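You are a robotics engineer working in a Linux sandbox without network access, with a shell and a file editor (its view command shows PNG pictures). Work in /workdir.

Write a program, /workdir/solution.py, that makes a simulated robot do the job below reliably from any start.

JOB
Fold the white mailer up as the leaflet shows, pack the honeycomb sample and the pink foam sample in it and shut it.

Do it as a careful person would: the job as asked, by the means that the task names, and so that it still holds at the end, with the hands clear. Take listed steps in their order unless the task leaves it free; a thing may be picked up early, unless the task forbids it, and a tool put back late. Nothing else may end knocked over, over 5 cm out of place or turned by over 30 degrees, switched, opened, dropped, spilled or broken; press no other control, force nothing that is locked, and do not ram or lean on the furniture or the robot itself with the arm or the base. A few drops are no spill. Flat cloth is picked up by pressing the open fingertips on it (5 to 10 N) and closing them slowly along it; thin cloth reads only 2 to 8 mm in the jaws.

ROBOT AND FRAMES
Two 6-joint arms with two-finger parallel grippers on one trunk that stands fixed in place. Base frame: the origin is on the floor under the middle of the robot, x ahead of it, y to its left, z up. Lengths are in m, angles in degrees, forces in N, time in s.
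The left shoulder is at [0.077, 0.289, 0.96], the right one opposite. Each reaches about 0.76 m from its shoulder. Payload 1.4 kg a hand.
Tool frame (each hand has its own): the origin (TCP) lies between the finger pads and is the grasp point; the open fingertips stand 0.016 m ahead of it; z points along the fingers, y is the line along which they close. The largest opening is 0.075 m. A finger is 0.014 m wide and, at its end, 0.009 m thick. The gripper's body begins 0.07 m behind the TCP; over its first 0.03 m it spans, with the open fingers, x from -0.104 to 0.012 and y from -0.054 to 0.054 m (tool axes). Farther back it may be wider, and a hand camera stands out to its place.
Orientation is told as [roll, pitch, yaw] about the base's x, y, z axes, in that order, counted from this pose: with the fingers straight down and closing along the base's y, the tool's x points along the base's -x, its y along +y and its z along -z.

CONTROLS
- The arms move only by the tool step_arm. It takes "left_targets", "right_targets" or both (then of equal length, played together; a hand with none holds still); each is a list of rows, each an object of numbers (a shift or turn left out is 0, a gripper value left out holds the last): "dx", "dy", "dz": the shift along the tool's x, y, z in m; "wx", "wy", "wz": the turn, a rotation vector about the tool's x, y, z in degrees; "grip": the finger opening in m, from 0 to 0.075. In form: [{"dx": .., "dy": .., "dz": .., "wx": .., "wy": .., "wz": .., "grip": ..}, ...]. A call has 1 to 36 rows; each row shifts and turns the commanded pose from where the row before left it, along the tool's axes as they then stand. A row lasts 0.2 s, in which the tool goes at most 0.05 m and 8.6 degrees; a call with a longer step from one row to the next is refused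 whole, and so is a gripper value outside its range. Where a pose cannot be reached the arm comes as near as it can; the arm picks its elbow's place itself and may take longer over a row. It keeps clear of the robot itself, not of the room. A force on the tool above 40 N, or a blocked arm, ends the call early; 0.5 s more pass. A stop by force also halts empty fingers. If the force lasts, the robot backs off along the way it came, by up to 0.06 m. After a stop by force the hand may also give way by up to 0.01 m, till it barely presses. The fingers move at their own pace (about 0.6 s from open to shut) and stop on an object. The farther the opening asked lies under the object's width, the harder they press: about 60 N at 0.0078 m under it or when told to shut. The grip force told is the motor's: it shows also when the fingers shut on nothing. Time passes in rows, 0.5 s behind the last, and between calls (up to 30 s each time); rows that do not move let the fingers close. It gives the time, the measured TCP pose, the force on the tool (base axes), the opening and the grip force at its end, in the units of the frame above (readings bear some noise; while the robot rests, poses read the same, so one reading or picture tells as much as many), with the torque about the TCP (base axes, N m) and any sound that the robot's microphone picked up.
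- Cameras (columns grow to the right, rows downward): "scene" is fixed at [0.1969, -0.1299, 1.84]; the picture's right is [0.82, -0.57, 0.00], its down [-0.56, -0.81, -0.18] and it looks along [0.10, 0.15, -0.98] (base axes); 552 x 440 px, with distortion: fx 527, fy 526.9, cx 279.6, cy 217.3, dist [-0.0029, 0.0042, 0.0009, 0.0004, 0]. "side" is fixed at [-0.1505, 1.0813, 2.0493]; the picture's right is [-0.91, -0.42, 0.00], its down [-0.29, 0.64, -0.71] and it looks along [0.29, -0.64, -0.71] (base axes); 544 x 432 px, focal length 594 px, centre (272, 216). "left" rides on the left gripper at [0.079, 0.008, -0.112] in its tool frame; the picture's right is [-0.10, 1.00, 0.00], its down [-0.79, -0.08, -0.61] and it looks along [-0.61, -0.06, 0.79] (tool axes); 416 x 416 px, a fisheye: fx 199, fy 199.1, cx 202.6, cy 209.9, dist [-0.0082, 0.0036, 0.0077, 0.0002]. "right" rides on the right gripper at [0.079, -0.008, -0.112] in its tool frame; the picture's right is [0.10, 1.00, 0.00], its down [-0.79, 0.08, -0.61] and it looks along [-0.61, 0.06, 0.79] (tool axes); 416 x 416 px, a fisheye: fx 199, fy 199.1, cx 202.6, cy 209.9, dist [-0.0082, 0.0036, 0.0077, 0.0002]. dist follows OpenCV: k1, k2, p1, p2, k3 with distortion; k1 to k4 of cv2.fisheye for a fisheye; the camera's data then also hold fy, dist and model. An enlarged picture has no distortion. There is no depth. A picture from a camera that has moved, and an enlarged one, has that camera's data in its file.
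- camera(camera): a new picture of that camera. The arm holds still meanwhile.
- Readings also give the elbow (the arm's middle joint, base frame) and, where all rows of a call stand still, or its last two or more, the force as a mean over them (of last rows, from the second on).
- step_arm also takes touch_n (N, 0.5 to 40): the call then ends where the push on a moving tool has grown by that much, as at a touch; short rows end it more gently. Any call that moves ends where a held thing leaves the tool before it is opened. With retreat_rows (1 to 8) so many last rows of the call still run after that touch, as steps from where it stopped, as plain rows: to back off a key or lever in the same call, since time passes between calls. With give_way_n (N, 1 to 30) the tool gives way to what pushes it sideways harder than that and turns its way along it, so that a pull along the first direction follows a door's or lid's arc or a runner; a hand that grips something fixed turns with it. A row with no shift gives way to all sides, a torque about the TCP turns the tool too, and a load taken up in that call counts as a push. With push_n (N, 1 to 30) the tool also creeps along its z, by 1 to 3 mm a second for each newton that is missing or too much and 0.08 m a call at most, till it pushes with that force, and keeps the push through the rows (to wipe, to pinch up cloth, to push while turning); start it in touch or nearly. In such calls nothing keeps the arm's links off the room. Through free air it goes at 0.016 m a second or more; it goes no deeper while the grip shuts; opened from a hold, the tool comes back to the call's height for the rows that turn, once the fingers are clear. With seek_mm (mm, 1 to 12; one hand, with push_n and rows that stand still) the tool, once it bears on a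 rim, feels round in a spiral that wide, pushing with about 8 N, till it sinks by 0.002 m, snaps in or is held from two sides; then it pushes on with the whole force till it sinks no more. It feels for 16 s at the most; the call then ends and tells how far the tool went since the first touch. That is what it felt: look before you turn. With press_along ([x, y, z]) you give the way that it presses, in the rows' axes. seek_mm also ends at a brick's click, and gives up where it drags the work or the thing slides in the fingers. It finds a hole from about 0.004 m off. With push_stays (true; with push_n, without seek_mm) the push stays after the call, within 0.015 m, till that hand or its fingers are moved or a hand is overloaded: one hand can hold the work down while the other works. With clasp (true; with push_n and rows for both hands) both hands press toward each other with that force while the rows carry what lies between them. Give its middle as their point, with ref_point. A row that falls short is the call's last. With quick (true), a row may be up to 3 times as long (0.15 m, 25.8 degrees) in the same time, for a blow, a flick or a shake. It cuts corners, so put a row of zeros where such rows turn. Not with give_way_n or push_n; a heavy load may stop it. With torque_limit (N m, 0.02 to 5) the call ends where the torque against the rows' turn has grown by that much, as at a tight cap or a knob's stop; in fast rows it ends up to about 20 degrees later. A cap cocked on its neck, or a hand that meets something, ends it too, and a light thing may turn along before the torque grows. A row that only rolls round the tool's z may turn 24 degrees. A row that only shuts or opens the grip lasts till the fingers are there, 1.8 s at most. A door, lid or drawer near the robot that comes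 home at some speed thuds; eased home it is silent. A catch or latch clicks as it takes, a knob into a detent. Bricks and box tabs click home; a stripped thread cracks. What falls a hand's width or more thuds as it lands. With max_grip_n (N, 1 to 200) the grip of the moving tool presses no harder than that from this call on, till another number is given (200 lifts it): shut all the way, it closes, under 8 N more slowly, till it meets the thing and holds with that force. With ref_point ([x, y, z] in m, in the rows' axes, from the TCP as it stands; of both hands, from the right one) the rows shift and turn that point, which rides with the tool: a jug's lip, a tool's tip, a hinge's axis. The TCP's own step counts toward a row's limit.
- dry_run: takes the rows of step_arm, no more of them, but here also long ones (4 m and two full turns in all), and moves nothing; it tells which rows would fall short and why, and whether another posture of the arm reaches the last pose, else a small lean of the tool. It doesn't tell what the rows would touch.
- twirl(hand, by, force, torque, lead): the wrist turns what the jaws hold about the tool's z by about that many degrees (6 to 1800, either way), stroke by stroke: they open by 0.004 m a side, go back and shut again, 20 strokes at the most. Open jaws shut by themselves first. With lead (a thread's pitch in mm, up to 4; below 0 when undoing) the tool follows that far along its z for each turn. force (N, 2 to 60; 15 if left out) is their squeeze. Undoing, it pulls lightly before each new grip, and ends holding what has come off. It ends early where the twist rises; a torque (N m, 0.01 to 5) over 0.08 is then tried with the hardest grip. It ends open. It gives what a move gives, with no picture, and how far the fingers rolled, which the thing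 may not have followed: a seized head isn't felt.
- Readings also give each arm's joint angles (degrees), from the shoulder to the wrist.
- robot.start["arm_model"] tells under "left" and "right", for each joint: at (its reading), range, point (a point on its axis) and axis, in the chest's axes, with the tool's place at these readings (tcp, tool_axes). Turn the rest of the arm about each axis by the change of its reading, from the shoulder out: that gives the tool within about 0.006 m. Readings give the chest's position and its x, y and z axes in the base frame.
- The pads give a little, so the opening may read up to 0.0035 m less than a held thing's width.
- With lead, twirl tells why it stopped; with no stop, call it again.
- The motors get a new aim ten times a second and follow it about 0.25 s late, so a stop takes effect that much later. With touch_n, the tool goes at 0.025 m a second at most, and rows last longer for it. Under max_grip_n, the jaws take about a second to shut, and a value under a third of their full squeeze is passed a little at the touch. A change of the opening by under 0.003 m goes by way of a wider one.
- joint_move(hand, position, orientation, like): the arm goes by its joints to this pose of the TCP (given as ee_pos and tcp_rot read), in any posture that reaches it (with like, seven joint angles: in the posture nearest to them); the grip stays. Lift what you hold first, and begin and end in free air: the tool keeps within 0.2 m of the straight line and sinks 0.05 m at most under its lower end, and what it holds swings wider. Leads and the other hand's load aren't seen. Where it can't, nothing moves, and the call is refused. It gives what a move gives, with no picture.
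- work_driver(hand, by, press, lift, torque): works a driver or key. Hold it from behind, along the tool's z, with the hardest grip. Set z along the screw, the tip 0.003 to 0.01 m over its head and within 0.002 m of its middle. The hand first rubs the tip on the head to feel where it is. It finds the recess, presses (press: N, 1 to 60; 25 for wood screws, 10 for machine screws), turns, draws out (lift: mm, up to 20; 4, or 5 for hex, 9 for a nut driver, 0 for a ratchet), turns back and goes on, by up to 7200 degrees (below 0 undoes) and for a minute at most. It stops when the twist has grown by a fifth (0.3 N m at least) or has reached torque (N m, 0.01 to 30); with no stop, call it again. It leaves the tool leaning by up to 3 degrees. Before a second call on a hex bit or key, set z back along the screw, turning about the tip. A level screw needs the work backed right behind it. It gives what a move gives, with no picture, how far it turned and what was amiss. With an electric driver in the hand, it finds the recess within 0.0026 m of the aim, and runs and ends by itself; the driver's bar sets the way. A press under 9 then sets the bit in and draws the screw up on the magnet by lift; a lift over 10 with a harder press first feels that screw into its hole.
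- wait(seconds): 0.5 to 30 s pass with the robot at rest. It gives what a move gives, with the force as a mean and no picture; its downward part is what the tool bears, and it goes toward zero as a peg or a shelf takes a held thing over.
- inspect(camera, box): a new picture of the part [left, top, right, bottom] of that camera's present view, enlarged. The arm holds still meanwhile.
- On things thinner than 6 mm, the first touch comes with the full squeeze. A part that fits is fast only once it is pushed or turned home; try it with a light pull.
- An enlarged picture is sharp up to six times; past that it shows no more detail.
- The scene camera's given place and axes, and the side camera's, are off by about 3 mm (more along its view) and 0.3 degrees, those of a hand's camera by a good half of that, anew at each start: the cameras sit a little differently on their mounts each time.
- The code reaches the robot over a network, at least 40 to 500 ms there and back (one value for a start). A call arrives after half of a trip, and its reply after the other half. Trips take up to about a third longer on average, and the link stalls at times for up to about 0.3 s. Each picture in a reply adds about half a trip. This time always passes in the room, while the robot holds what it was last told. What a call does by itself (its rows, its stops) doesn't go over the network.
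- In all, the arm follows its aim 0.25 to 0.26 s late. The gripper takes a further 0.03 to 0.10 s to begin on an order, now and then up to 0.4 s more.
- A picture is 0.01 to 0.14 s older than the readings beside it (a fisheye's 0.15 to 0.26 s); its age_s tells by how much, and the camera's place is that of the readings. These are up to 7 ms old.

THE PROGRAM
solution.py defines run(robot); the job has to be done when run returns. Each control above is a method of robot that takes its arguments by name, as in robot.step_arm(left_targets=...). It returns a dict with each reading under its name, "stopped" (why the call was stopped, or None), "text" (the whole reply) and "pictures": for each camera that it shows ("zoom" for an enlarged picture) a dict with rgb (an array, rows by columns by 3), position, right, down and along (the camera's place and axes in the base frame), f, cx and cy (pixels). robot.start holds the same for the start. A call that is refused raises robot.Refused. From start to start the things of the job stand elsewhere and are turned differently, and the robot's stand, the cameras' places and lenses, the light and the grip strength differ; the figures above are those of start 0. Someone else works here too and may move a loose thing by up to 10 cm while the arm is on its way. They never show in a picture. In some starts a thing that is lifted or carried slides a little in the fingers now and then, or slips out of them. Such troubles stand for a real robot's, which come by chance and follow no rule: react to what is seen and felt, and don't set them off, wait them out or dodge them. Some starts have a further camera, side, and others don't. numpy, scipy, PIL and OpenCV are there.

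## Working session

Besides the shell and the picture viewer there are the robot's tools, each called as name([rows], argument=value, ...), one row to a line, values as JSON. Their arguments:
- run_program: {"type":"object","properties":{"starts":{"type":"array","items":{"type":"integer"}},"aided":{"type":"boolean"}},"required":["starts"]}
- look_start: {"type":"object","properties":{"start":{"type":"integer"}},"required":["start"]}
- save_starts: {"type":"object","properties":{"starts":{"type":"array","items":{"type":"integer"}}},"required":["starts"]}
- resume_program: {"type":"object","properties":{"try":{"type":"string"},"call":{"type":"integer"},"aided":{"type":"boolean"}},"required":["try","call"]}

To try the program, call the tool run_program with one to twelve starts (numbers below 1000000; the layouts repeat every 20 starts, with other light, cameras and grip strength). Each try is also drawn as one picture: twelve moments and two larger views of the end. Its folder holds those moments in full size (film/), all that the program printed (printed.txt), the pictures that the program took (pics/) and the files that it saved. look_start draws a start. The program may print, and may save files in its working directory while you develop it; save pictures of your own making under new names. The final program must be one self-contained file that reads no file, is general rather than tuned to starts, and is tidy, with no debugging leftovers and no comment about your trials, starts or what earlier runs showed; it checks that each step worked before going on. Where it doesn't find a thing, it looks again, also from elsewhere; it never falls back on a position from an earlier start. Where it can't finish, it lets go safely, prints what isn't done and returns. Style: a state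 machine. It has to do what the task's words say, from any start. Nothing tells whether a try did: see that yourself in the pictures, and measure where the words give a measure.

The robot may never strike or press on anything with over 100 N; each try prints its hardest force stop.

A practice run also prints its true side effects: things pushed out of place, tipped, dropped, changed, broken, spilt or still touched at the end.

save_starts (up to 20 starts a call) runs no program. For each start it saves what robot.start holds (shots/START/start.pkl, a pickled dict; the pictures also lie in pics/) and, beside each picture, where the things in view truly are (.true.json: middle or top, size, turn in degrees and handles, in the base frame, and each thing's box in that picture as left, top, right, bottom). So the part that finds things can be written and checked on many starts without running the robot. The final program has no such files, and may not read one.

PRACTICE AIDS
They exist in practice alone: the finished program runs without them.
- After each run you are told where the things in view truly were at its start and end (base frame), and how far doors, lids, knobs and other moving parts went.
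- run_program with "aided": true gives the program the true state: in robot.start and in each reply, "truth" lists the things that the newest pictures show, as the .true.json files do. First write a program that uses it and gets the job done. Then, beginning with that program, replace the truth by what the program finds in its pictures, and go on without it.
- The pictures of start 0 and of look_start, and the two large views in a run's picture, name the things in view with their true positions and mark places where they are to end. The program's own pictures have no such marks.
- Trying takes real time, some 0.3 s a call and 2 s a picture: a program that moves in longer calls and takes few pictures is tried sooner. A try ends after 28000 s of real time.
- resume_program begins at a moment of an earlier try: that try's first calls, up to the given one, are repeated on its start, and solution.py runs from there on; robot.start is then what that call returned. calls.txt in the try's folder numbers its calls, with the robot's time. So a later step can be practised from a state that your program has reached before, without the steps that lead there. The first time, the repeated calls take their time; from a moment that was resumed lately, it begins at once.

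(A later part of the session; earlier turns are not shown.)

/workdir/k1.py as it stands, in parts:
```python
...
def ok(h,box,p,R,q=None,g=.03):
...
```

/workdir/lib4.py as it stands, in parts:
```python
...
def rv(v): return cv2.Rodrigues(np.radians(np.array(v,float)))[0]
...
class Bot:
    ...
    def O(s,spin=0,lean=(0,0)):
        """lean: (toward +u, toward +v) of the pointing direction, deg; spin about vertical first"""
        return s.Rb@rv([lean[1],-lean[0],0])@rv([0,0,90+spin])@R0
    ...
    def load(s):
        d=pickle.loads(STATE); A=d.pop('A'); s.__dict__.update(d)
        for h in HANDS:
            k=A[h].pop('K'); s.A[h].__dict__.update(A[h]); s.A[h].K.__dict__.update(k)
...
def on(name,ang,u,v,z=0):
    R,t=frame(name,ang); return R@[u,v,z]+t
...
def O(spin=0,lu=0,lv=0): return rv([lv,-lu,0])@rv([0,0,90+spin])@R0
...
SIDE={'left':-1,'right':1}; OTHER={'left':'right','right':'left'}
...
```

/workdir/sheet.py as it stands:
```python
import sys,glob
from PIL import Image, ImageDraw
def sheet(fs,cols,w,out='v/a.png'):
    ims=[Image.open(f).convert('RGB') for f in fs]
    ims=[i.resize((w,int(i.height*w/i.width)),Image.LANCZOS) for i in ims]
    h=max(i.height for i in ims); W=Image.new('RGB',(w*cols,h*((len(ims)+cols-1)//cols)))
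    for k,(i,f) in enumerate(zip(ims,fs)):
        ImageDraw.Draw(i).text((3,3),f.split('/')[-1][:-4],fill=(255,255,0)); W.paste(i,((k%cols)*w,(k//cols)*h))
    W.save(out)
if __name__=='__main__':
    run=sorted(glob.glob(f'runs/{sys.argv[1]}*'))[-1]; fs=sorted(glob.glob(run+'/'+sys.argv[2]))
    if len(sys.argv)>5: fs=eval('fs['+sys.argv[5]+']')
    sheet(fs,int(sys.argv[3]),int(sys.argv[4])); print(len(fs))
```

```bash
cd /workdir; for f in e_stage1.py e_ears.py e_sides.py e_wings.py e.py /tmp/e0.py dd dry.py geo.py mk.py k1.py lg; do echo "#### $f"; cat $f; done
```

```text
#### e_stage1.py
def back1(b):
    B=b.B; hold=B(30,5,6,70,(-30,28),0); b.ang={}; press(b,'right',hold,(-2,3,-14))
    A=lambda th:{'back':th,'lid':I(th,[0,16,100],[0,11,10]),'wingL':I(th,[0,12],[0,3])}
    edge=lambda th:on('wingL',A(th),-107,197.6,-.5)
    R=lambda th:b.O(0,(0,I(th,[0,30,70],[0,5,0])))
    d=lambda th:b.Rb@unit([-30,51,0]-edge(th))
    c=engage(b,'left',b.P(*edge(0)+[-1,7,-1]),R(0),d(0)); off=c-b.P(*edge(0))
    def at(th,n=6): return W(b.P(*edge(th))+off,R(th),0,d(th)*n+b.Rb@frame('lid',A(th))[0][:,2]*I(th,[0,14,100],[0,2.3,2.])*n/6)
    steps(b,'left',at,[0,3,6,9,12,15,18,22,26,30,35,40,45,50,55,60,65,70,75,80,85,90],A,11,v=.02); b.zoom('side',b.P(0,0,30),.25)
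    b.ang=[A(t) for t in(80,70,60,50,45)]; b.go(left=[at(t,I(t,[45,80],[0,5])) for t in(80,70,60,50,45)]); b.ang={'back':45}
    b.go(left=[W(at(45)[0]+b.Rb@[0,.012,.015],R(45)),B(-125,80,180)]); b.st('rest','left')
    unpress(b,'right',hold,B(150,-20,110,45,(-30,10)),B(260,-20,200,0,(-20,0))); b.st('free')
def seesaw(b,th):
    B=b.B; T=[th+20,th,th-10,th-20,th-30,5]; b.ang={}
    b.go(left=[B(*on('bearL',{'back':t},-125,92,5)) for t in T],v=.01); b.st('tipped','left'); b.go(left=[B(-125,92,170),B(-100,0,210)]); b.st('free'); b.zoom('side',b.P(0,0,30),.25)
def frontpinch(b,al,u=40,R=O(-90,20),psi0=-25,rho=34,top=140,rest=84):
    h='left'; e=np.array([0,-1.,0]); ax=np.cross(e,UP)
    def at(al,th,psi,g,back=0,side=0,P=0,M=0):
        o=np.array([u,51.5,1.4])+rv(ax*al)@e*103; T=rv(ax*psi); c=o+rv(ax*th)@e*rho+T@(UP*back+e*side); f=-P*UP
        return b.X(c,T@R,g,f,np.cross((o-c)/1000,f)+M*ax)
    b.ang={}; b.go(left=[at(al,al,psi0,60,75,5)],v=.03,w=8); b.go(left=[at(al,al,psi0,60,0,5)],v=.01); b.st('around',h); t=90+psi0
    b.go(left=[at(al-2,(al+t)/2,psi0,20,0,2),at(al-6,t,psi0,0,P=2)],v=.004,hold=3); b.st('pinched',h)
    for k in(.25,.5,.75,1):
        th=t+(90-t)*k; b.go(left=[at((al-6)*(1-k),th,th-90,0,P=3,M=.25)],v=.01 if k<.7 else .003); b.st(k,h)
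    S={'back':al}; steps(b,h,lambda t:at(0,t,t-90,0,P=4,M=.25),list(range(95,top+1,5)),lambda t:S|{'front':t},3); b.zoom('side',b.P(0,0,30),.25); b.wait(30); b.st('held',h)
    T=list(range(top,rest,-5)); b.ang=[S|{'front':t} for t in T]; b.go(left=[at(0,t,t-90,0,P=2) for t in T]); b.ang=S|{'front':rest}
    b.go(left=[at(0,rest,rest-90,30)],hold=2); b.go(left=[at(0,rest,rest-90,30,60)]); b.st('rest',h); b.truebox()
def run(robot):
    b=Bot(robot); th=TA(b,'back',42) if 0 else 40; frontpinch(b,th); b.go(left=[b.B(-100,-20,200,-45,(10,0))]); b.save('front')
def back2(b,th0):
    B=b.B; S={'front':82}; b.ang={}; hold=B(146,5,6,0,(-35,0),0); press(b,'right',hold,high=.06); th0=TA(b,'back',th0)
    A=lambda th:S|{'back':th,'lid':I(th,[th0,95,140],[0,12,12]),'tuck':I(th,[th0,95],[0,4])}
    def at(th,gap=0):
        p=on('tuck',A(th),45,I(th,[70,105],[264.5,245]),-1.4)+[0,I(th,[30,70,100,140],[3,7,7,3])+gap,I(th,[70,90,110,140],[-16,-6,0,1])]
        n=frame('tuck',A(th))[0][:,2]; return B(*p,0,(0,I(th,[50,90],[20,0])),0,n*I(th,[th0,95],[0,1.6]))
    w=at(th0,15); b.ang=S|{'back':th0}; b.go(left=[B(-20,170,230,0,(0,10),0),(w[0]+[0,0,.045],)+w[1:],w],v=.03,w=8)
    steps(b,'left',at,[th0]+list(range(int(th0)+5,136,5))+[138],A,5)
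    b.zoom('side',b.P(0,0,30),.25); b.wait(30); b.st('held','left')
    T=range(130,69,-10); b.ang=[A(t) if t>82 else S|{'back':82} for t in T]; b.go(left=[at(t,(130-t)/3)[:3]+(np.zeros(6),) for t in T]); b.ang=S|{'back':82}
    b.go(left=[B(20,135,215,0,(0,20)),B(-190,125,190,0,(10,15)),B(-220,-10,150,0,(20,0))],v=.04); unpress(b,'right',hold,B(190,-20,130,0,(-30,0))); b.st('rest'); b.truebox()
def run(robot):
    b=Bot(robot); back2(b,35); b.zoom('side',b.P(0,0,30),.25); b.save('walls')
#### e_ears.py
def ear(b,h,name,S,spin=60,lu=30,lv=20,hold=25):
    s=SIDE[h]; sv=1 if name[0]=='b' else -1; R=O(-s*spin,-s*lu,lv); wall='back' if sv>0 else 'front'
    A=lambda t:S|{name:t,wall:I(t,[0,15,60,100,140],[S[wall],92,90,84,80]) if sv>0 else 90}
    def at(t,gap=0,F=1):
        n=frame(name,A(t))[0][:,2]; p=on(name,A(t),s*(95+34),sv*(51.5+14))-n*(9+gap); p[2]=14
        return b.X(p,R if sv>0 else O(-s*spin,-s*lu,I(t,[0,60,130],[lv,lv,3])),0,n*[1,1,0]*F*I(t,[0,12],[0,1.8]))
    w=at(0,10); b.ang=S; b.go(**{h:[b.X((s*190,sv*72,50),R,0),b.X((s*160,sv*72,16),R),w]},v=.03,w=8)
    steps(b,h,at,list(range(0,141,10)),A,5,v=.01); b.wait(hold); b.st('held',h)
    T=range(130,69,-10); b.ang=[A(max(t,82)) for t in T]; b.go(**{h:[at(t,(140-t)/10,0) for t in T]}); S[name]=82; b.ang=S
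    b.go(**{h:[b.X((s*150,sv*25,30),R)]}); b.st('rest',h)
def ears(b,h,S,goal=None):
    s=SIDE[h]; k=h[0].upper(); o=OTHER[h]; S['front']=90; b.ang=S; grab(b,o,8,goal)
    ear(b,h,'bear'+k,S); ear(b,h,'fear'+k,S); b.zoom('side',b.P(0,0,30),.25)
    b.go(**{h:[home(b,h)]},v=.03,w=8); letgo(b,o); b.st('free'); b.truebox()
def run(robot):
    b=Bot(robot); S={'front':82,'back':81}; ears(b,'left',S,(.38,.19,-85)); ears(b,'right',S); b.save('ears')
#### e_sides.py
def liftflap(b,h,S,v=-22):
    s=SIDE[h]; k=h[0].upper(); b.ang=S
    A=lambda th:S|{'outer'+k:th,'top'+k:I(th,[0,14],[0,6]),'inner'+k:I(th,[0,14],[0,6])}
    edge=lambda th:on('inner'+k,A(th),s*222,v,-.5); R=lambda th:b.Rb@O(0,0,I(th,[10,70],[0,22])); d=lambda th:b.Rb@unit([s*98.4,v,0]-edge(th))
    c=engage(b,h,b.P(*edge(0)+[s*7,0,-1]),R(0),d(0),n=4,see=False); off=c-b.P(*edge(0))
    def at(th,n=3): return W(b.P(*edge(th))+off,R(th),0,d(th)*n+b.Rb@frame('inner'+k,A(th))[0][:,2]*I(th,[0,14],[0,1.3])*n/3)
    steps(b,h,at,[0,3,6,9,12,15,20,25,30,35,40,45,50,55,60,65,70,75,80,85],A,5,v=.02)
    T=(75,65,55,45,35); b.ang=[A(max(t,40)) for t in T]; b.go(**{h:[at(t,I(t,[45,80],[0,2])) for t in T]}); b.ang=S|{'outer'+k:40}
    b.go(**{h:[W(at(35)[0]+b.Rb@[s*.03,0,.005],R(70))]}); b.st('rest',h)
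def roll(b,h,S,v=-10,r=20,g=42):
    s=SIDE[h]; k=h[0].upper(); M=np.array([-s,1,1.])
    Rt=lambda tau:rv([0,s*tau,0])@O(0,0,28)
    def at(be):
        tau=I(be,[0,60,120],[40,30,0]); n=np.array([-cosd(be),0,sind(be)]); t=min(90,be*.85)
        c=np.array([-98.4+6.8*sind(t),v,60.2+6.8*cosd(t)])+r*np.array([sind(be),0,cosd(be)])+n*I(be,[0,50],[6,1.4])
        f=-unit(n+[0,0,I(be,[0,60,120],[0,.3,1])])*I(be,[0,20,100],[2,4,4.5])
        return b.X((c-g/2*np.array([cosd(tau),0,sind(tau)]))*M,Rt(tau),g,f*M)
    b.ang=[S|{'outer'+k:t} for t in(40,40,60,75,88)]; b.go(**{h:[b.X((s*235,v,45),Rt(35),0),b.X((s*195,v,50),Rt(35)),b.X((s*160,v,70),Rt(40)),b.X((s*130,v,88),Rt(45)),b.X((s*114,v,92),Rt(45))]}); b.st('up',h)
    A=lambda be:S|{'outer'+k:90,'top'+k:min(90,be*.85),'inner'+k:be-min(90,be*.85)}
    steps(b,h,at,list(range(0,121,10)),A,3,v=.005); b.wait(8); b.save('mid'+k); latch(b,h,S)
def latch(b,h,S,v=-10):
    s=SIDE[h]; k=h[0].upper(); S.update({'outer'+k:90,'top'+k:90,'inner'+k:90}); b.ang=S
    X=lambda z,g=None,f=0,u=95:b.X((s*u,v-I(z,[20,48],[2,0]),z),O(0,0,28),g,(0,.3*f,-f))
    b.go(**{h:[X(z,34,2,91) for z in(40,24)]},v=.004); b.st('down',h)
    for g in(8.3,9.2,7.3):
        n=b.clicks; b.go(**{h:[X(24,g,0)]},hold=5); b.st('shut',h)
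        for z,f in((22,5),(20,9),(18,12),(15,14)):
            b.go(**{h:[X(z,None,f)]},v=.002); b.st(f,h)
            if b.clicks>n: break
        b.go(**{h:[X(19,None,3)]}); b.go(**{h:[X(20,22)]},hold=3); b.st('open',h)
        if b.clicks>n: break
        b.go(**{h:[X(24)]})
    b.go(**{h:[X(24,40)]})
def sidegrip(b,h,g,back=0,f=0):
    R=O(0,0,28); return b.X(np.array([SIDE[h]*95,-8,30])-R[:,2]*back,R,g,(0,0,-f))
def lidgrip(b,h,th,g,back=0,f=0):
    s=SIDE[h]; R=rv([th-90,0,0])@O(s*90,-s*58,0); return b.X(on('lid',{'back':th},s*70,155)-R[:,2]*back,R,g,(0,0,-f))
def lidhold(b,h,S,th,to=90):
    G=lambda *a,**k:b.go(**{h:[lidgrip(b,h,*x) for x in a]},**k); b.ang=S
    G((th,55,110),v=.03,w=8); G((th,55,0),v=.015); G((th,10),(th,0),hold=3); b.st('nipped',h); S['back']=to; G((th,0,0,3),(to,0,0,4),v=.005); G((to,0,0,9)); b.st('held',h)
def run(robot):
    b=Bot(robot); b.clicks=0; S={'front':83,'back':72,'fearL':90,'fearR':85,'bearL':81,'bearR':83}; b.ang=S; b.truebox()
    S['back']=88; latch(b,'left',S)
    b.go(right=[lidgrip(b,'right',88,0),lidgrip(b,'right',88,50)],hold=3); b.go(right=[lidgrip(b,'right',86,50,110),home(b,'right')],v=.03,w=8); b.truebox(); b.st('free'); b.save('left')
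    b.go(left=[sidegrip(b,'left',40),sidegrip(b,'left',0)],hold=4); b.go(left=[sidegrip(b,'left',0,0,8)]); b.truebox(); b.st('held','left')
    liftflap(b,'right',S); b.truebox(); roll(b,'right',S)
    b.go(left=[sidegrip(b,'left',0),sidegrip(b,'left',40)],hold=3); b.go(**{h:[sidegrip(b,h,40,70),home(b,h)] for h in HANDS}); b.truebox(); b.st('free'); b.zoom('side',b.P(0,0,60),.2); b.save('sides')
#### e_wings.py
def lidgrip(b,h,th,g,back=0,f=0):
    s=SIDE[h]; R=rv([th-90,0,0])@O(s*90,-s*58,0); return b.X(on('lid',{'back':th},s*70,155)-R[:,2]*back,R,g,(0,0,-f))
def tuckfold(b,S,top=158):
    h='left'; G=lambda *a,**k:b.go(right=[lidgrip(b,'right',88,*x) for x in a],**k); b.ang=S
    G((55,110),v=.03,w=8); G((55,0),v=.015); G((10,),(0,),hold=3); G((0,0,5)); b.truebox(); b.st('held','right')
    A=lambda t:S|{'tuck':t}
    def at(t,gap=0,F=1):
        n=frame('tuck',A(t))[0][:,2]; p=on('tuck',A(t),-15,209.9+36)-n*(I(t,[0,70,100,160],[9,5,4,8])+gap)
        return b.X(p,O(0,20,I(t,[0,60,150],[0,5,35])),0,n*F*I(t,[0,12,150],[0,3.5,5]))
    w=at(0,12); b.go(left=[b.X((-150,40,240),O(0,20,0),0),(w[0]+[0,0,.04],)+w[1:],w],v=.03,w=8)
    steps(b,h,at,list(range(0,151,10))+[top],A,4,v=.01); b.zoom('side',b.P(0,0,90),.2); b.wait(12); b.st('held',h)
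    T=range(150,79,-10); b.ang=[A(max(t,94)) for t in T]; b.go(left=[at(t,(150-t)/10,0) for t in T]); S['tuck']=94; b.ang=S
    b.go(left=[b.X((-150,-10,200),O(0,20,10)),home(b,h)],v=.03,w=8); G((0,),(50,),hold=3); b.go(right=[lidgrip(b,'right',88,50,110),home(b,'right')],v=.03,w=8); b.truebox(); b.st('rest')
def wingfold(b,h,S,top=148):
    s=SIDE[h]; o=OTHER[h]; k='wing'+h[0].upper(); b.ang=S; grab(b,o,8); A=lambda t:S|{k:t}; Rt=lambda t:O(-s*35,-s*48,I(t,[40,150],[3,20])); R=Rt(0)
    def at(t,gap=0,F=1):
        n=frame(k,A(t))[0][:,2]; p=on(k,A(t),s*(87.2+36),157)-n*(I(t,[0,70,110,150],[10,6,6,9])+gap)
        return b.X(p,Rt(t),0,n*F*I(t,[0,12],[0,2.5]))
    w=at(0,12); b.go(**{h:[b.X((s*190,75,130),R,0),w]},v=.03,w=8)
    steps(b,h,at,list(range(0,141,10))+[top],A,4,v=.01); b.zoom('side',b.P(0,0,90),.2); b.wait(12); b.st('held',h)
    T=range(140,69,-10); b.ang=[A(max(t,86)) for t in T]; b.go(**{h:[at(t,(140-t)/10,0) for t in T]}); S[k]=86; b.ang=S
    b.go(**{h:[b.X((s*170,0,130),R),home(b,h)]},v=.03,w=8); letgo(b,o); b.truebox(); b.st('rest')
def run(robot):
    b=Bot(robot); S={'front':84,'back':88}|{k+s:90 for k in('fear','bear','outer','top','inner') for s in'LR'}; b.ang=S; b.truebox()
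    tuckfold(b,S); wingfold(b,'left',S); wingfold(b,'right',S); b.zoom('side',b.P(0,0,90),.2); b.save('flaps')
#### e.py
def tuckpinch(b,S,h='right',spin=90,ga=35,u=30,top=115):
    s=SIDE[h]; A=lambda t:S|{'tuck':t}; o=on('tuck',A(0),s*u,209.9)
    def at(t,g=None,back=0,P=0,M=0):
        R=rv([S['back']-90+t,0,0])@O(spin,-s*ga,0); c=on('tuck',A(t),s*u,209.9+16)-R[:,2]*back; f=-P*UP
        return b.X(c,R,g,f,np.cross((o-c)/1000,f)+[M,0,0])
    b.ang=S; b.go(**{h:[at(0,50,65)]},v=.03,w=8); b.go(**{h:[at(0,50)]},v=.015); b.go(**{h:[at(0,10),at(0,0)]},hold=3); b.st('pinched',h); b.go(**{h:[at(0,P=5)]})
    steps(b,h,lambda t:at(t,P=5,M=.15),list(range(5,top+1,5)),A,5,w=4); b.zoom('side',b.P(0,0,90),.2); b.wait(12); b.st('held',h); rest=round(.65*(top-12))
    T=range(top,rest,-5); b.ang=[A(t) for t in T]; b.go(**{h:[at(t,P=2) for t in T]}); S['tuck']=rest; b.ang=S
    b.go(**{h:[at(rest,30)]},hold=3); b.go(**{h:[at(rest,30,60),at(rest/2,30,80)]}); b.truebox(); b.st('rest',h)
def run(robot):
    b=Bot(robot); S={'front':90,'back':86,'wingL':75,'wingR':75}|{k+s:90 for k in('fear','bear','outer','top','inner') for s in'LR'}; b.ang=S; b.truebox()
    tuckpinch(b,S,'left',90,20)
#### /tmp/e0.py
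def tuckpinch(b,S,h='right',spin=90,ga=35,u=30,top=115):
    s=SIDE[h]; A=lambda t:S|{'tuck':t}; o=on('tuck',A(0),s*u,209.9)
    def at(t,g=None,back=0,P=0,M=0):
        R=rv([S['back']-90+t,0,0])@O(spin,-s*ga,0); c=on('tuck',A(t),s*u,209.9+16)-R[:,2]*back; f=-P*UP
        return b.X(c,R,g,f,np.cross((o-c)/1000,f)+[M,0,0])
    b.ang=S; b.go(**{h:[at(0,50,65)]},v=.03,w=8); b.go(**{h:[at(0,50)]},v=.015); b.go(**{h:[at(0,10),at(0,0)]},hold=3); b.st('pinched',h); b.go(**{h:[at(0,P=5)]})
    steps(b,h,lambda t:at(t,P=5,M=.15),list(range(5,top+1,5)),A,5,w=4); b.zoom('side',b.P(0,0,90),.2); b.wait(12); b.st('held',h); rest=round(.65*(top-12))
    T=range(top,rest,-5); b.ang=[A(t) for t in T]; b.go(**{h:[at(t,P=2) for t in T]}); S['tuck']=rest; b.ang=S
    b.go(**{h:[at(rest,30)]},hold=3); b.go(**{h:[at(rest,30,60),at(rest/2,30,80)]}); b.truebox(); b.st('rest',h)
def run(robot):
    b=Bot(robot); S={'front':90,'back':86,'wingL':75,'wingR':75}|{k+s:90 for k in('fear','bear','outer','top','inner') for s in'LR'}; b.ang=S; b.truebox()
    tuckpinch(b,S,ARGS)
#### dd
#!/bin/bash
python dry.py $1 $2 | sed -E 's/ [lr]\.shank\/[a-zA-Z]+=[-0-9]+@[0-9]+//g' | grep -v '^[0-9]* {[^}]*} *$' | cut -c1-200 | head -${3:-25}; python mk.py $1 $2
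#### dry.py
"""offline run of e.py: kinematics + clearances only.  usage: dry.py [RUN ckpt] ; b.ang = planned panel angles"""
import sys,glob,pickle,os,geo,numpy as np
STATE=None
if len(sys.argv)>2: STATE=open(sorted(glob.glob(f'runs/{sys.argv[1]}*'))[-1]+f'/{sys.argv[2]}.ck','rb').read()
exec(open(os.environ.get('LIB','lib4.py')).read().replace("TXT=open('log.txt','w')","TXT=sys.stdout")); exec(open('e.py').read())
LIVE=False
class R_:
    start=pickle.load(open('shots/19/start.pkl','rb'))
_go=Bot.go; Bot.send=lambda s,*a,**k:None
for n in('settle','pic','zoom','show','angles','save','wait','look','st','truebox','relook','sync','again'): setattr(Bot,n,lambda s,*a,**k:None)
def go(s,left=None,right=None,**kw):
    ways={h:x for h,x in(('left',left),('right',right)) if x}; n=max(map(len,ways.values())); worst={}; bt=(999,); qs={h:[] for h in ways}
    for i in range(n):
        _go(s,**{h:[x[min(i,len(x)-1)]] for h,x in ways.items()},**kw); parts={}
        for h in HANDS:
            a=s.A[h]; w=ways[h][min(i,len(ways[h])-1)] if h in ways else None
            if w and w[2] is not None: a.g=w[2]
            parts[h]=geo.armpts(a.K,a.qd+a.off,a.g); a.q=a.qd.copy()
            if h in ways:
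                for k,P in geo.armpts(a.K,a.qc,a.g).items():
                    d=np.maximum(P[:,0]-.169,P[:,2]-.845).min()*1000
                    if d<10: worst[f'{h[0]}.CMD{k}/slab']=min(worst.get(f'{h[0]}.CMD{k}/slab',(99,)),(round(d),i))
            if h in ways: qs[h].append(np.degrees(a.qd))
            A=s.ang[min(i,len(s.ang)-1)] if isinstance(getattr(s,'ang',{}),list) else getattr(s,'ang',{})
            for (k,p),d in geo.clear(globals(),parts[h],s.c,s.Rb,A).items():
                k='f' if k in('f+','f-') else k
                if k=='shank' and p=='front' and parts[h]['f'][:,2].min()<.785 and abs(s.loc(a.tip()[0])[1]+51.5)<4: continue
                if d<(-4 if k=='f' and p!='slab' else 3 if k=='shank' and p!='slab' else 7): key=f'{h[0]}.{k}/{p}'; worst[key]=min(worst.get(key,(99,)),(round(d),i))
        bt=min(bt,geo.between(parts['left'],parts['right'])+(i,))
    lim=any(np.abs(np.array(q)[:,3]).max()>82 or np.abs(np.array(q)[:,5]).max()>110 or np.abs(np.array(q)[:,4]-90).max()>82 or np.array(q)[:,2].min()<25 or np.array(q)[:,2].max()>170 for q in qs.values())
    if worst or lim or bt[0]<35 or os.environ.get('ALL'): print(sys._getframe(1).f_lineno,{h[0]:' '.join(f'{a:.0f}..{b:.0f}' for a,b in zip(np.min(q,0)[2:],np.max(q,0)[2:])) for h,q in qs.items()},' '.join(f'{k}={d}@{i}' for k,(d,i) in worst.items()),bt if bt[0]<35 else '')
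Bot.go=go
run(R_())
#### geo.py
import numpy as np, pickle
from scipy.spatial import cKDTree
def boxpts(x0,x1,y0,y1,z0,z1,s=8):
    g=[np.linspace(a,b,max(2,int((b-a)/s)+1)) for a,b in((x0,x1),(y0,y1),(z0,z1))]
    P=np.stack(np.meshgrid(*g),-1).reshape(-1,3); return P[((P==[x0,y0,z0])|(P==[x1,y1,z1])).any(1)]
def handpts(g):
    """mm, origin at fingertip, tool axes -> dict of parts"""
    F=[]
    for z in np.arange(0,-87,-4.3):
        t=-z/86; x0=-7-53*t**1.25; x1=7+5*t; th=9+13*t
        for x in np.linspace(x0,x1,int((x1-x0)/5)+2): F+=[(x,g/2,z),(x,g/2+th,z),(x,g/2+th/2,z)]
    F=np.array(F); w=max(46,g/2+17)
    a=np.linspace(0,2*np.pi,16,endpoint=False)
    cyl=np.array([(-45+32*np.cos(t),32*np.sin(t),z) for t in a for z in range(-116,-190,-12)])
    F=np.vstack([F,F*[1,-1,1]])
    return {'f':F[F[:,2]>-12],'shank':F[F[:,2]<-12],'body':np.vstack([boxpts(-104 if g>30 else -96,12,-w,w,-116,-86),cyl]),'cam':np.vstack([np.array([79,0,-128])+22*sph(),boxpts(0,66,-6,6,-134,-122)])}
def sph(n=40):
    i=np.arange(n)+.5; z=1-2*i/n; a=i*2.39996; return np.c_[np.sqrt(1-z*z)*np.cos(a),np.sqrt(1-z*z)*np.sin(a),z]
S=sph()
def armpts(K,q,g):
    p,R,J,pts=K.fk(q,True); tip=p+R@[0,0,.016]; d={k:v/1000@R.T+tip for k,v in handpts(g*1000).items()}
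    ax4=J[3:,3]; ax5=J[3:,4]
    cs=[(pts[3]+ax4*t,.035) for t in(-.02,.02)]+[(pts[4]-ax5*t,.035) for t in(0,.04)]+[((pts[3]+pts[4])/2,.035)]
    d['wrist']=np.vstack([c+r*S for c,r in cs]); d['fore']=np.vstack([pts[2]+(pts[3]-pts[2])*t+.04*S for t in np.linspace(0,.9,8)])
    return d
def polydist(P,poly):
    A=np.array(poly,float); B=np.roll(A,-1,0); E=B-A; D=P[:,None,:2]-A
    t=np.clip((D*E).sum(-1)/(E*E).sum(-1),0,1); d=np.linalg.norm(D-t[...,None]*E,axis=-1).min(1)
    c=E[:,0]*D[...,1]-E[:,1]*D[...,0]; d[(c>=-20).all(1)|(c<=20).all(1)]=0
    return np.hypot(d,P[:,2])-1.4
def clear(G,parts,c,Rb,ang):
    out={}
    for k,P in parts.items():
        out[k,'table']=(P[:,2].min()-.74)*1000
        out[k,'slab']=np.maximum(P[:,0]-.169,P[:,2]-.845).min()*1000
        if k=='fore': continue
        Q=(P-c)@Rb*1000
        for n,(_,_,_,poly) in G['PANELS'].items():
            R,t=G['frame'](n,ang); L=(Q-t)@R; m=np.abs(L[:,2])<40
            if m.any(): out[k,n]=polydist(L[m],poly).min()
    return out
def between(A,B):
    best=(9,None,None)
    for kb,Pb in B.items():
        T=cKDTree(Pb)
        for ka,Pa in A.items(): best=min(best,(T.query(Pa,distance_upper_bound=.3)[0].min(),ka,kb))
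    return round(best[0]*1000),best[1],best[2]
#### mk.py
import sys,glob,pickle,os
lib=os.environ.get('LIB','lib4.py'); st='STATE=None\n'
if len(sys.argv)>2:
    run=sorted(glob.glob(f'runs/{sys.argv[1]}*'))[-1]; d=open(f'{run}/{sys.argv[2]}.ck','rb').read(); st=f'STATE={d!r}\n'; print('resume',run,'call',pickle.loads(d)['n'])
open('solution.py','w').write(st+open(lib).read()+open('e.py').read())
#### k1.py
import geo,pickle,sys,numpy as np,itertools
STATE=None
exec(open('lib4.py').read().replace("TXT=open('log.txt','w')","TXT=sys.stdout"))
st=pickle.load(open('shots/19/start.pkl','rb')); KK={h:Kin(st,h) for h in HANDS}
def ok(h,box,p,R,q=None,g=.03):
    c=np.array([box[0],box[1],.74]); Rb=rv([0,0,box[2]]); K=KK[h]; R=Rb@R; P=c+Rb@np.array(p)/1000-R@TIP
    for q0 in([q] if q is not None else [np.radians([(0 if h=='left' else 40),35,95,45,90,a]) for a in(0,80,-80)]):
        q,e=K.ik(P,R,q0,30)
        if e<1e-4:
            d=np.degrees(q); m=min(np.degrees(np.minimum(q-K.lim[:,0],K.lim[:,1]-q))[3:].min(),d[2]-25,172-d[2])
            pts=geo.armpts(K,q,g); s=min(np.maximum(Q[:,0]-.169,Q[:,2]-.845).min() for Q in pts.values())
            if m>5 and s>0.005: return q
    return None
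def rng(h,box,o,e,R):
    o=np.array(o,float); e=np.array(e,float); ax=np.cross(e,UP); out=[]
    for sg in(-1,1):
        q=None; last=None
        for psi in range(0,71,5):
            T=rv(ax*psi*sg); p=o+T@UP*30 if 0 else o+rv(ax*(psi*sg+90))@e*30
            q=ok(h,box,p,T@R,q)
            if q is None: break
            last=psi*sg
        out.append(last)
    return out
if __name__=='__main__':
  for box in[(.32,.17,-90),(.38,.17,-90),(.32,.17,-75),(.38,.17,-75),(.32,.17,-60),(.38,.17,-60),(.38,.1,-75),(.32,.1,-90)]:
    for h,u in(('left',50),('left',0),('right',60)):
        print(box,h,u,[(sp,lu,rng(h,box,(u,-51.5,0),(0,-1,0),O(sp,lu))) for sp in((-90,90) if h=='left' else (90,)) for lu in((0,20) if h=='left' else (0,-20))])
#### lg
#!/bin/bash
cat $(ls -d runs/* | tail -1)/log.txt | sed -E "s/ r\[[- 0-9]*\] F/ F/g; s/ +/ /g; s/\[ /[/g; s/ (${1:-xx})[LR]?=[-0-9]+//g; s/the commanded pose is now the measured one//" | cut -c1-220
```

```bash
cd /workdir; ls runs | tail -5; ls runs/051_start19 runs/051_start19/pics runs/051_start19/film | head -80; cat runs/051_start19/log.txt | tail -60 | cut -c1-260
```

```text
047_start19
048_start19
049_start19
050_start19
051_start19
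runs/051_start19:
calls.txt
film
film.png
flaps.ck
log.txt
pics
printed.txt
solution.py

runs/051_start19/film:
00_515s.png
01_546s.png
02_546s.png
03_579s.png
04_610s.png
05_643s.png
06_643s.png
07_680s.png
08_719s.png
09_764s.png
10_764s.png
11_777s.png

runs/051_start19/pics:
295_zoom.json
295_zoom.png
309_zoom.json
309_zoom.png
325_zoom.json
325_zoom.png
342_zoom.json
342_zoom.png
350_zoom.json
350_zoom.png
249 held r[ 70.3  56.  104.6] r[0 0 0] F[-0.3  0.1  4.5] Fr7 g2.5/55 front=85 back=88 outerL=90 fearL=89 outerR=90 bearL=89 fearR=89 topL=80 bearR=89 topR=76 innerL=99 innerR=103 | box [0. 0.] 0.0 
251 30 l[-16.8  51.7 191.3] r[1 0 0] F[-0.   4.   0.7] Fr9 g0.0/42 front=85 back=88 outerL=90 fearL=89 outerR=90 bearL=89 fearR=89 topL=80 bearR=89 topR=76 lid=2 innerL=99 innerR=103 tuck=2 | box [ -1.5 -10.1] 3.7 
252 70 l[-17.8  52.4 185.9] r[6 0 1] F[-1.4  4.2  6.9] Fr9 g0.0/42 front=85 back=88 outerL=90 fearL=89 outerR=90 bearL=89 fearR=89 topL=80 bearR=89 topR=76 lid=2 innerL=99 innerR=103 wingR=2 | box [ -0.8 -12. ] 5.0 
253 110 l[-18.1  67.4 181.4] r[11  0  2] F[-1.8  2.2  8. ] Fr10 g0.0/42 front=84 back=88 outerL=90 fearL=89 outerR=90 bearL=89 fearR=89 topL=80 bearR=89 topR=76 lid=2 innerL=99 innerR=103 wingR=2 | box [ -0.7 -12.4] 5.1 
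254 150 l[-18.1  85.1 185.5] r[14 -1  3] F[-2.8 -1.9  8.5] Fr9 g0.0/42 front=84 back=88 outerL=90 fearL=89 outerR=90 bearL=89 fearR=89 topL=80 bearR=89 topR=76 lid=2 innerL=99 innerR=103 wingR=2 | box [ -0.9 -12.1] 5.0 
255 158 l[-17.   95.5 182.7] r[15 -1  2] F[-1.7  0.4  6. ] Fr8 g0.0/42 front=84 back=88 outerL=90 fearL=89 outerR=90 bearL=89 fearR=89 topL=80 bearR=89 topR=76 innerL=99 innerR=103 | box [ -2.3 -10.1] 3.2 
257 held l[-17.3  95.8 182.5] r[15 -1  2] F[-1.9  0.2  6.3] Fr7 g0.0/42 front=84 back=88 outerL=90 fearL=89 outerR=90 bearL=89 fearR=89 topL=80 bearR=89 topR=76 innerL=99 innerR=103 | box [ -2.3 -10. ] 3.2 
261 rest front=84 back=88 outerL=90 fearL=89 outerR=90 bearL=89 fearR=89 topL=80 bearR=89 topR=76 innerL=99 innerR=103 | box [0. 0.] 0.0 
265 grabbed r[ 57.8 -55.3  29.4] r[-1 -1  0] F[ 0.2 -0.3  7.9] Fr10 g2.3/55 front=91 back=88 outerL=90 fearL=90 outerR=90 bearL=89 fearR=90 topL=80 bearR=90 topR=76 innerL=99 innerR=103 | box [-2.3 -5.2] 0.4 
267 30 l[-121.8   40.2  104.6] r[-1  0  0] F[-0.7  1.5 -0.9] Fr6 g0.0/42 front=91 back=88 outerL=90 fearL=90 outerR=90 bearL=90 fearR=90 topL=80 bearR=90 topR=76 innerL=99 innerR=103 wingL=13 | box [-1.2 -3.3] 1.6 1
268 70 l[-105.7   24.9  106.1] r[1 0 0] F[-2.3  1.5 -0.4] Fr7 g0.0/42 front=91 back=88 outerL=90 fearL=90 outerR=90 bearL=90 fearR=90 topL=80 bearR=90 topR=76 innerL=99 innerR=103 wingL=51 | box [-1.3 -4. ] 1.9 1
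269 110 l[-88.8  27.5 104.3] r[2 2 0] F[-4.9  0.3  0.1] Fr7 g0.0/42 front=91 back=88 outerL=90 fearL=90 outerR=90 bearL=90 fearR=90 topL=80 bearR=90 topR=76 innerL=99 innerR=103 wingL=103 | box [ 1.2 -1.4] 0.3 
270 148 l[-76.7  43.1 104.6] r[3 3 1] F[-7.2 -1.6  1.9] Fr9 g0.0/42 front=91 back=88 outerL=90 fearL=90 outerR=90 bearL=90 fearR=90 topL=80 bearR=90 topR=76 innerL=99 innerR=103 wingL=125 | box [6.7 3.4] -2.1 
272 held l[-75.9  44.1 104.7] r[4 3 1] F[-6.  -0.6  0.9] Fr7 g0.0/42 front=91 back=88 outerL=90 fearL=90 outerR=90 bearL=90 fearR=90 topL=80 bearR=90 topR=76 innerL=99 innerR=103 wingL=125 | box [7.4 4. ] -2.2 
277 rest front=91 back=91 outerL=90 fearL=90 outerR=90 bearL=90 fearR=90 topL=80 bearR=90 topR=76 innerL=99 innerR=103 wingL=74 | box [0. 0.] 0.0 
281 grabbed l[-53.  -54.6  28.5] r[-1  1  0] F[-0.2  0.2  5.5] Fr8 g2.4/55 front=91 back=90 outerL=90 fearL=90 outerR=90 bearL=90 fearR=90 topL=80 bearR=90 topR=76 innerL=99 innerR=103 wingL=74 | box [ 0.8 -2. ] 0.5 
283 30 r[124.4  40.3  96.8] r[-1 -1  0] F[ 1.5  1.5 -1.1] Fr7 g0.1/38 front=91 back=90 outerL=90 fearL=90 outerR=90 bearL=90 fearR=90 topL=80 bearR=90 topR=76 innerL=99 innerR=103 wingL=74 wingR=21 | box [ 1.1 -3. ] -1.5 
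284 70 r[105.6  20.9 104.5] r[-1  0  0] F[ 2.6  0.4 -0.2] Fr4 g0.1/38 front=91 back=90 outerL=90 fearL=90 outerR=90 bearL=90 fearR=90 topL=80 bearR=90 topR=76 innerL=99 innerR=103 wingL=74 wingR=68 | box [ 1.  -2.9] -1.5 
285 110 r[ 82.4  23.  104.9] r[ 0  0 -1] F[ 2.7 -0.4 -0.1] Fr3 g0.1/37 front=91 back=90 outerL=90 fearL=90 outerR=90 bearL=90 fearR=90 topL=80 bearR=90 topR=76 innerL=99 innerR=103 wingL=74 wingR=116 | box [ 0.7 -2.5] -1.2 
286 148 r[ 73.5  43.7 103.8] r[ 1 -2 -3] F[ 4.  -0.5  0.2] Fr5 g0.1/38 front=91 back=90 outerL=90 fearL=90 outerR=90 bearL=89 fearR=90 topL=80 bearR=89 topR=76 innerL=99 innerR=103 wingL=74 wingR=130 | box [-1.7  1.1] 0.6 
288 held r[ 72.2  44.9 103.9] r[ 1 -2 -3] F[ 2.9  0.1 -0.5] Fr5 g0.1/38 front=91 back=90 outerL=90 fearL=90 outerR=90 bearL=89 fearR=90 topL=80 bearR=89 topR=76 innerL=99 innerR=103 wingL=74 wingR=129 | box [-2.7  1.6] 0.9 
293 rest front=91 back=83 outerL=90 fearL=90 outerR=90 bearL=89 fearR=90 topL=80 bearR=89 topR=77 innerL=99 innerR=102 wingL=74 wingR=76 | box [0. 0.] 0.0 
CKPT flaps 294
```

```bash
cd /workdir; python sheet.py 051 'pics/*zoom.png' 3 1500; ls start0/pics; cat shots/19/pics/000_scene.true.json | python -c "import json,sys; d=json.load(sys.stdin); [print({k:v for k,v in t.items()}) for t in (d if isinstance(d,list) else d.get('things',d))][:0]" | cut -c1-400
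```

```text
5
000_left.json
000_left.png
000_right.json
000_right.png
000_scene.json
000_scene.png
000_side.json
000_side.png
{'name': 'white mailer', 'centre': [0.319, 0.122, 0.741], 'size': [0.196, 0.103, 0.003], 'yaw': -91.0, 'tilt': 0, 'foot_top_z': [0.74, 0.743], 'box': [206, 188, 285, 290]}
{'name': 'honeycomb sample', 'centre': [0.42, -0.144, 0.749], 'size': [0.1, 0.054, 0.018], 'yaw': 72.0, 'tilt': 0, 'foot_top_z': [0.74, 0.758], 'box': [326, 319, 360, 378]}
{'name': 'white mailer inside', 'top': [0.323, 0.122, 0.743], 'size': [0.152, 0.076], 'yaw': -91.0}
{'name': 'pink foam sample', 'centre': [0.605, -0.082, 0.748], 'size': [0.1, 0.054, 0.017], 'yaw': 38.0, 'tilt': 0, 'foot_top_z': [0.74, 0.757], 'box': [399, 257, 446, 313]}
{'name': 'white mailer front wall', 'centre': [0.238, 0.123, 0.741], 'moves': 'turns', 'axis': [0.01, 1.0, 0.0], 'pivot': [0.268, 0.122, 0.741], 'now': -0.0, 'shut_open': [90.0, 0.0], 'box': [178, 203, 232, 298]}
{'name': 'white mailer back wall', 'centre': [0.4, 0.121, 0.741], 'moves': 'turns', 'axis': [-0.01, -1.0, 0.0], 'pivot': [0.371, 0.121, 0.741], 'now': -0.0, 'shut_open': [90.0, 0.0], 'box': [256, 181, 314, 273]}
{'name': 'white mailer left outer wall', 'centre': [0.32, 0.25, 0.741], 'moves': 'turns', 'axis': [1.0, -0.01, 0.0], 'pivot': [0.32, 0.22, 0.741], 'now': -0.0, 'shut_open': [90.0, 0.0], 'box': [198, 170, 255, 202]}
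{'name': 'white mailer left front ear', 'centre': [0.241, 0.24, 0.741], 'handles': [[0.245, 0.257, 0.741]], 'moves': 'turns', 'axis': [1.0, -0.01, 0.0], 'pivot': [0.238, 0.218, 0.741], 'now': -0.0, 'shut_open': [90.0, 0.0], 'box': [177, 185, 205, 211]}
{'name': 'white mailer right outer wall', 'centre': [0.318, -0.006, 0.741], 'moves': 'turns', 'axis': [-1.0, 0.01, 0.0], 'pivot': [0.318, 0.024, 0.741], 'now': -0.0, 'shut_open': [90.0, 0.0], 'box': [233, 274, 296, 321]}
{'name': 'white mailer left back ear', 'centre': [0.4, 0.238, 0.741], 'handles': [[0.396, 0.255, 0.741]], 'moves': 'turns', 'axis': [1.0, -0.01, 0.0], 'pivot': [0.402, 0.216, 0.741], 'now': 0.0, 'shut_open': [90.0, 0.0], 'box': [254, 172, 282, 189]}
{'name': 'white mailer right front ear', 'centre': [0.238, 0.005, 0.741], 'handles': [[0.242, -0.012, 0.741]], 'moves': 'turns', 'axis': [-1.0, 0.01, 0.0], 'pivot': [0.236, 0.028, 0.741], 'now': -0.0, 'shut_open': [90.0, 0.0], 'box': [203, 289, 237, 319]}
{'name': 'white mailer left wall top', 'centre': [0.321, 0.283, 0.741], 'moves': 'turns', 'axis': [1.0, -0.01, 0.0], 'pivot': [0.321, 0.279, 0.741], 'now': -0.0, 'shut_open': [90.0, 0.0], 'box': [199, 162, 245, 176]}
{'name': 'white mailer right back ear', 'centre': [0.397, 0.004, 0.741], 'handles': [[0.393, -0.013, 0.741]], 'moves': 'turns', 'axis': [-1.0, 0.01, 0.0], 'pivot': [0.4, 0.026, 0.741], 'now': 0.0, 'shut_open': [90.0, 0.0], 'box': [286, 264, 316, 294]}
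{'name': 'white mailer right wall top', 'centre': [0.317, -0.039, 0.741], 'moves': 'turns', 'axis': [-1.0, 0.01, 0.0], 'pivot': [0.317, -0.035, 0.741], 'now': -0.0, 'shut_open': [90.0, 0.0], 'box': [244, 303, 295, 322]}
{'name': 'white mailer lid', 'centre': [0.48, 0.12, 0.741], 'moves': 'turns', 'axis': [-0.01, -1.0, 0.0], 'pivot': [0.43, 0.121, 0.741], 'now': -0.0, 'shut_open': [90.0, 0.0], 'box': [285, 171, 362, 260]}
{'name': 'white mailer left inner wall', 'centre': [0.321, 0.315, 0.741], 'handles': [[0.321, 0.336, 0.741]], 'moves': 'turns', 'axis': [1.0, -0.01, 0.0], 'pivot': [0.321, 0.286, 0.741], 'now': -0.0, 'shut_open': [90.0, 0.0], 'box': [194, 145, 244, 174]}
```

View /workdir/v/a.png

```text
read_image /workdir/v/a.png failed: ret.returncode=1, ret.stderr=b'convert: the picture is 4500x2382 pixels; each side may be at most 4096\n'
```

```bash
cd /workdir; cat sheet.py; python sheet.py 051 'pics/*zoom.png' 3 520; python -c "
import json
d=json.load(open('shots/19/pics/000_scene.true.json'))
for t in d[16:]: print(t)
" | cut -c1-330
```

```text
import sys,glob
from PIL import Image, ImageDraw
def sheet(fs,cols,w,out='v/a.png'):
    ims=[Image.open(f).convert('RGB') for f in fs]
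    ims=[i.resize((w,int(i.height*w/i.width)),Image.LANCZOS) for i in ims]
    h=max(i.height for i in ims); W=Image.new('RGB',(w*cols,h*((len(ims)+cols-1)//cols)))
    for k,(i,f) in enumerate(zip(ims,fs)):
        ImageDraw.Draw(i).text((3,3),f.split('/')[-1][:-4],fill=(255,255,0)); W.paste(i,((k%cols)*w,(k//cols)*h))
    W.save(out)
if __name__=='__main__':
    run=sorted(glob.glob(f'runs/{sys.argv[1]}*'))[-1]; fs=sorted(glob.glob(run+'/'+sys.argv[2]))
    if len(sys.argv)>5: fs=eval('fs['+sys.argv[5]+']')
    sheet(fs,int(sys.argv[3]),int(sys.argv[4])); print(len(fs))
5Traceback (most recent call last):
  File "<string>", line 4, in <module>
    for t in d[16:]: print(t)
             ~^^^^^
KeyError: slice(16, None, None)
```

View /workdir/v/a.png

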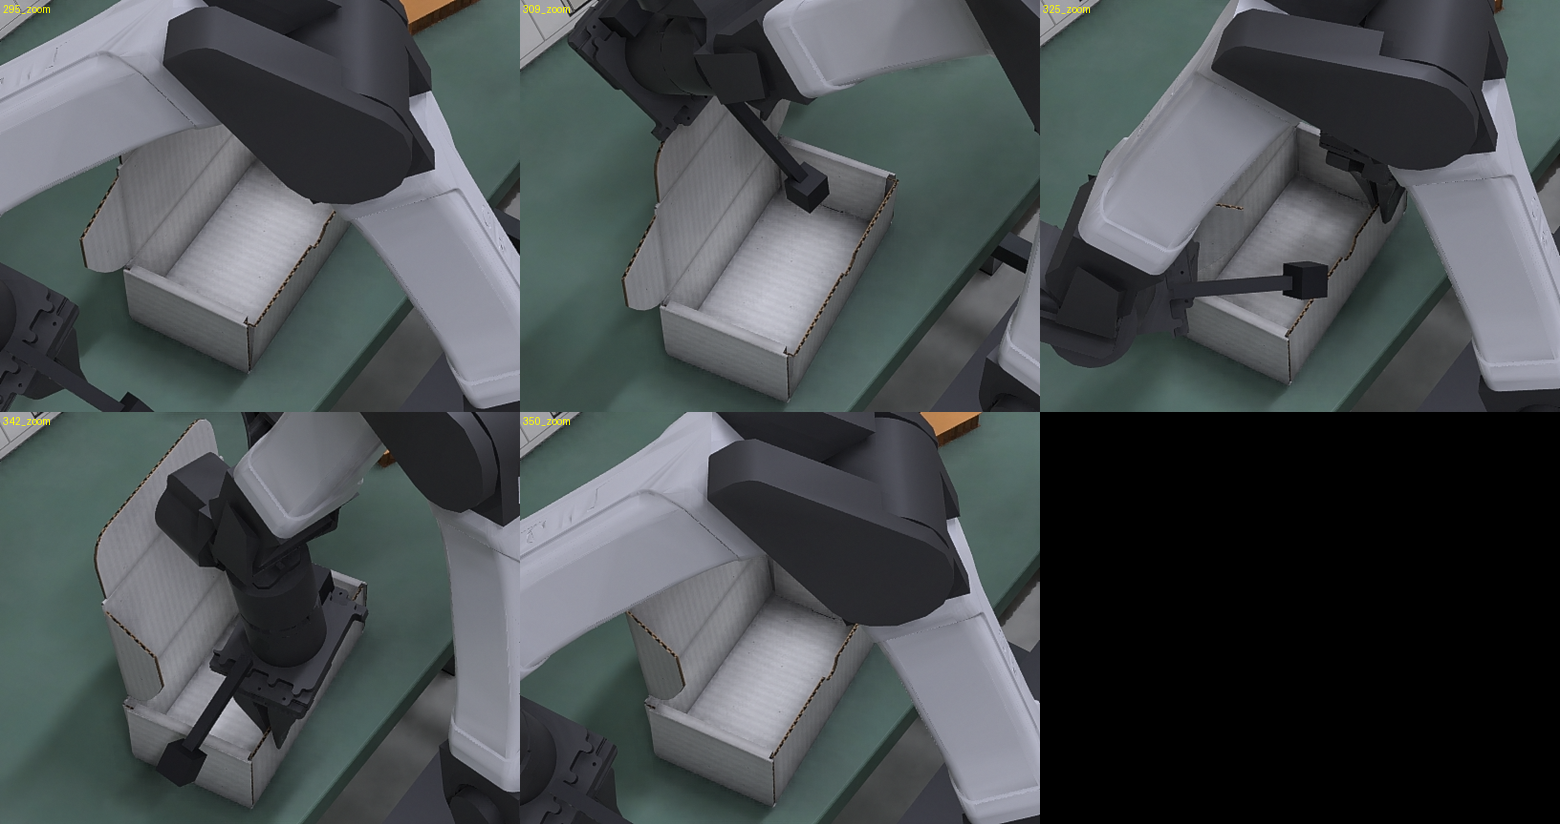

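```bash
cd /workdir; cat > k5.py <<'E'
from k1 import *
for box in[(.38,.19,-85),(.35,.16,-90),(.38,.19,-70),(.42,.12,-90)]:
  for h in HANDS:
    s=SIDE[h]
    for spin in(90,-90):
      for ga in(90,80,70,60):
        q=None; out=[]
        for t in range(0,161,10):
            R=rv([t,0,0])@O(spin,-s*ga,0); p=on('tuck',{'back':90,'tuck':t},s*66,209.9+24)
            q=ok(h,box,p,R,q)
            if q is None: break
            out.append(np.degrees(q).round().astype(int))
        if out: print(box,h,spin,ga,(len(out)-1)*10,out[0],out[-1])
E
python k5.py
```

```text
(0.38, 0.19, -85) left 90 60 80 [-22  40  93  74  34  59] [-26  31 143 -54  10  69]
(0.38, 0.19, -85) left -90 60 10 [ -15   28   91   77   32 -110] [ -16   21  102   66   30 -112]
(0.38, 0.19, -85) right 90 90 110 [ 32  46 102 -58  27   0] [  36   55  116  -81   31 -110]
(0.38, 0.19, -85) right 90 80 90 [ 33  40  97 -27  30 -18] [ 40  49 124 -82  45 -90]
(0.38, 0.19, -85) right 90 70 80 [ 35  38  88   0  35 -31] [ 45  42 128 -76  59 -83]
(0.38, 0.19, -85) right 90 60 80 [ 37  40  76  21  43 -39] [ 50  40 129 -74  74 -83]
(0.35, 0.16, -90) left 90 70 60 [-18  44  96  81  27  46] [-20  35 116  45  10  12]
(0.35, 0.16, -90) left 90 60 80 [-17  36  99  72  34  58] [-22  28 147 -53   9  67]
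(0.35, 0.16, -90) left -90 60 10 [ -10   24   97   76   32 -110] [ -11   17  107   65   30 -112]
(0.35, 0.16, -90) right 90 90 60 [ 32  37 121 -68  32   0] [ 37  38 133 -82  37 -60]
(0.35, 0.16, -90) right 90 80 70 [ 33  29 116 -38  34 -15] [ 42  35 138 -79  51 -73]
(0.35, 0.16, -90) right 90 70 70 [ 35  26 108 -12  40 -26] [ 47  31 141 -74  66 -74]
(0.35, 0.16, -90) right 90 60 80 [ 37  27  98   9  46 -33] [ 54  36 141 -82  83 -82]
(0.38, 0.19, -70) left 90 80 40 [-27  41 111  64  12  54] [-27  33 123  31   8  42]
(0.38, 0.19, -70) left 90 70 80 [-27  31 116  52  21  70] [-28  34 152 -79  12  83]
(0.38, 0.19, -70) left 90 60 70 [-26  24 117  50  31  78] [-28  22 158 -64  23  83]
(0.38, 0.19, -70) left -90 70 60 [-22  16 114  54  20 -95] [-23  -1 165 -40  18 -94]
(0.38, 0.19, -70) left -90 60 50 [-18  12 113  51  30 -86] [-17 -14 161 -20  33 -86]
(0.38, 0.19, -70) right 90 90 110 [ 31  57  79 -46  11   0] [  33   62   98  -70   13 -110]
(0.38, 0.19, -70) right 90 80 100 [ 32  54  66  10  16 -39] [ 35  58 108 -80  25 -96]
(0.38, 0.19, -70) right 90 70 90 [ 34  57  49  40  24 -54] [ 38  51 116 -77  38 -90]
(0.38, 0.19, -70) right -90 60 100 [ 31  63  48  50  32 112] [ 33  60 102 -79  43  87]
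(0.42, 0.12, -90) left 90 70 80 [-10  51  80  75  22  63] [-11  41 126 -55   9  78]
(0.42, 0.12, -90) left 90 60 80 [-9 44 83 68 31 72] [-11  38 135 -68  19  84]
(0.42, 0.12, -90) left -90 70 80 [  -6   40   78   77   21 -107] [ -8  30 149 -72  12 -97]
(0.42, 0.12, -90) left -90 60 80 [ -3  35  80  70  30 -96] [ -5  29 155 -83  25 -92]
(0.42, 0.12, -90) right 90 90 90 [ 23  43 108 -61  23   0] [ 27  49 124 -82  27 -90]
(0.42, 0.12, -90) right 90 80 80 [ 24  36 103 -25  26 -21] [ 30  42 130 -80  40 -82]
(0.42, 0.12, -90) right 90 70 80 [ 26  34  93   2  32 -35] [ 35  39 134 -80  54 -83]
(0.42, 0.12, -90) right 90 60 80 [ 28  36  82  23  40 -43] [ 40  37 137 -78  70 -83]
```

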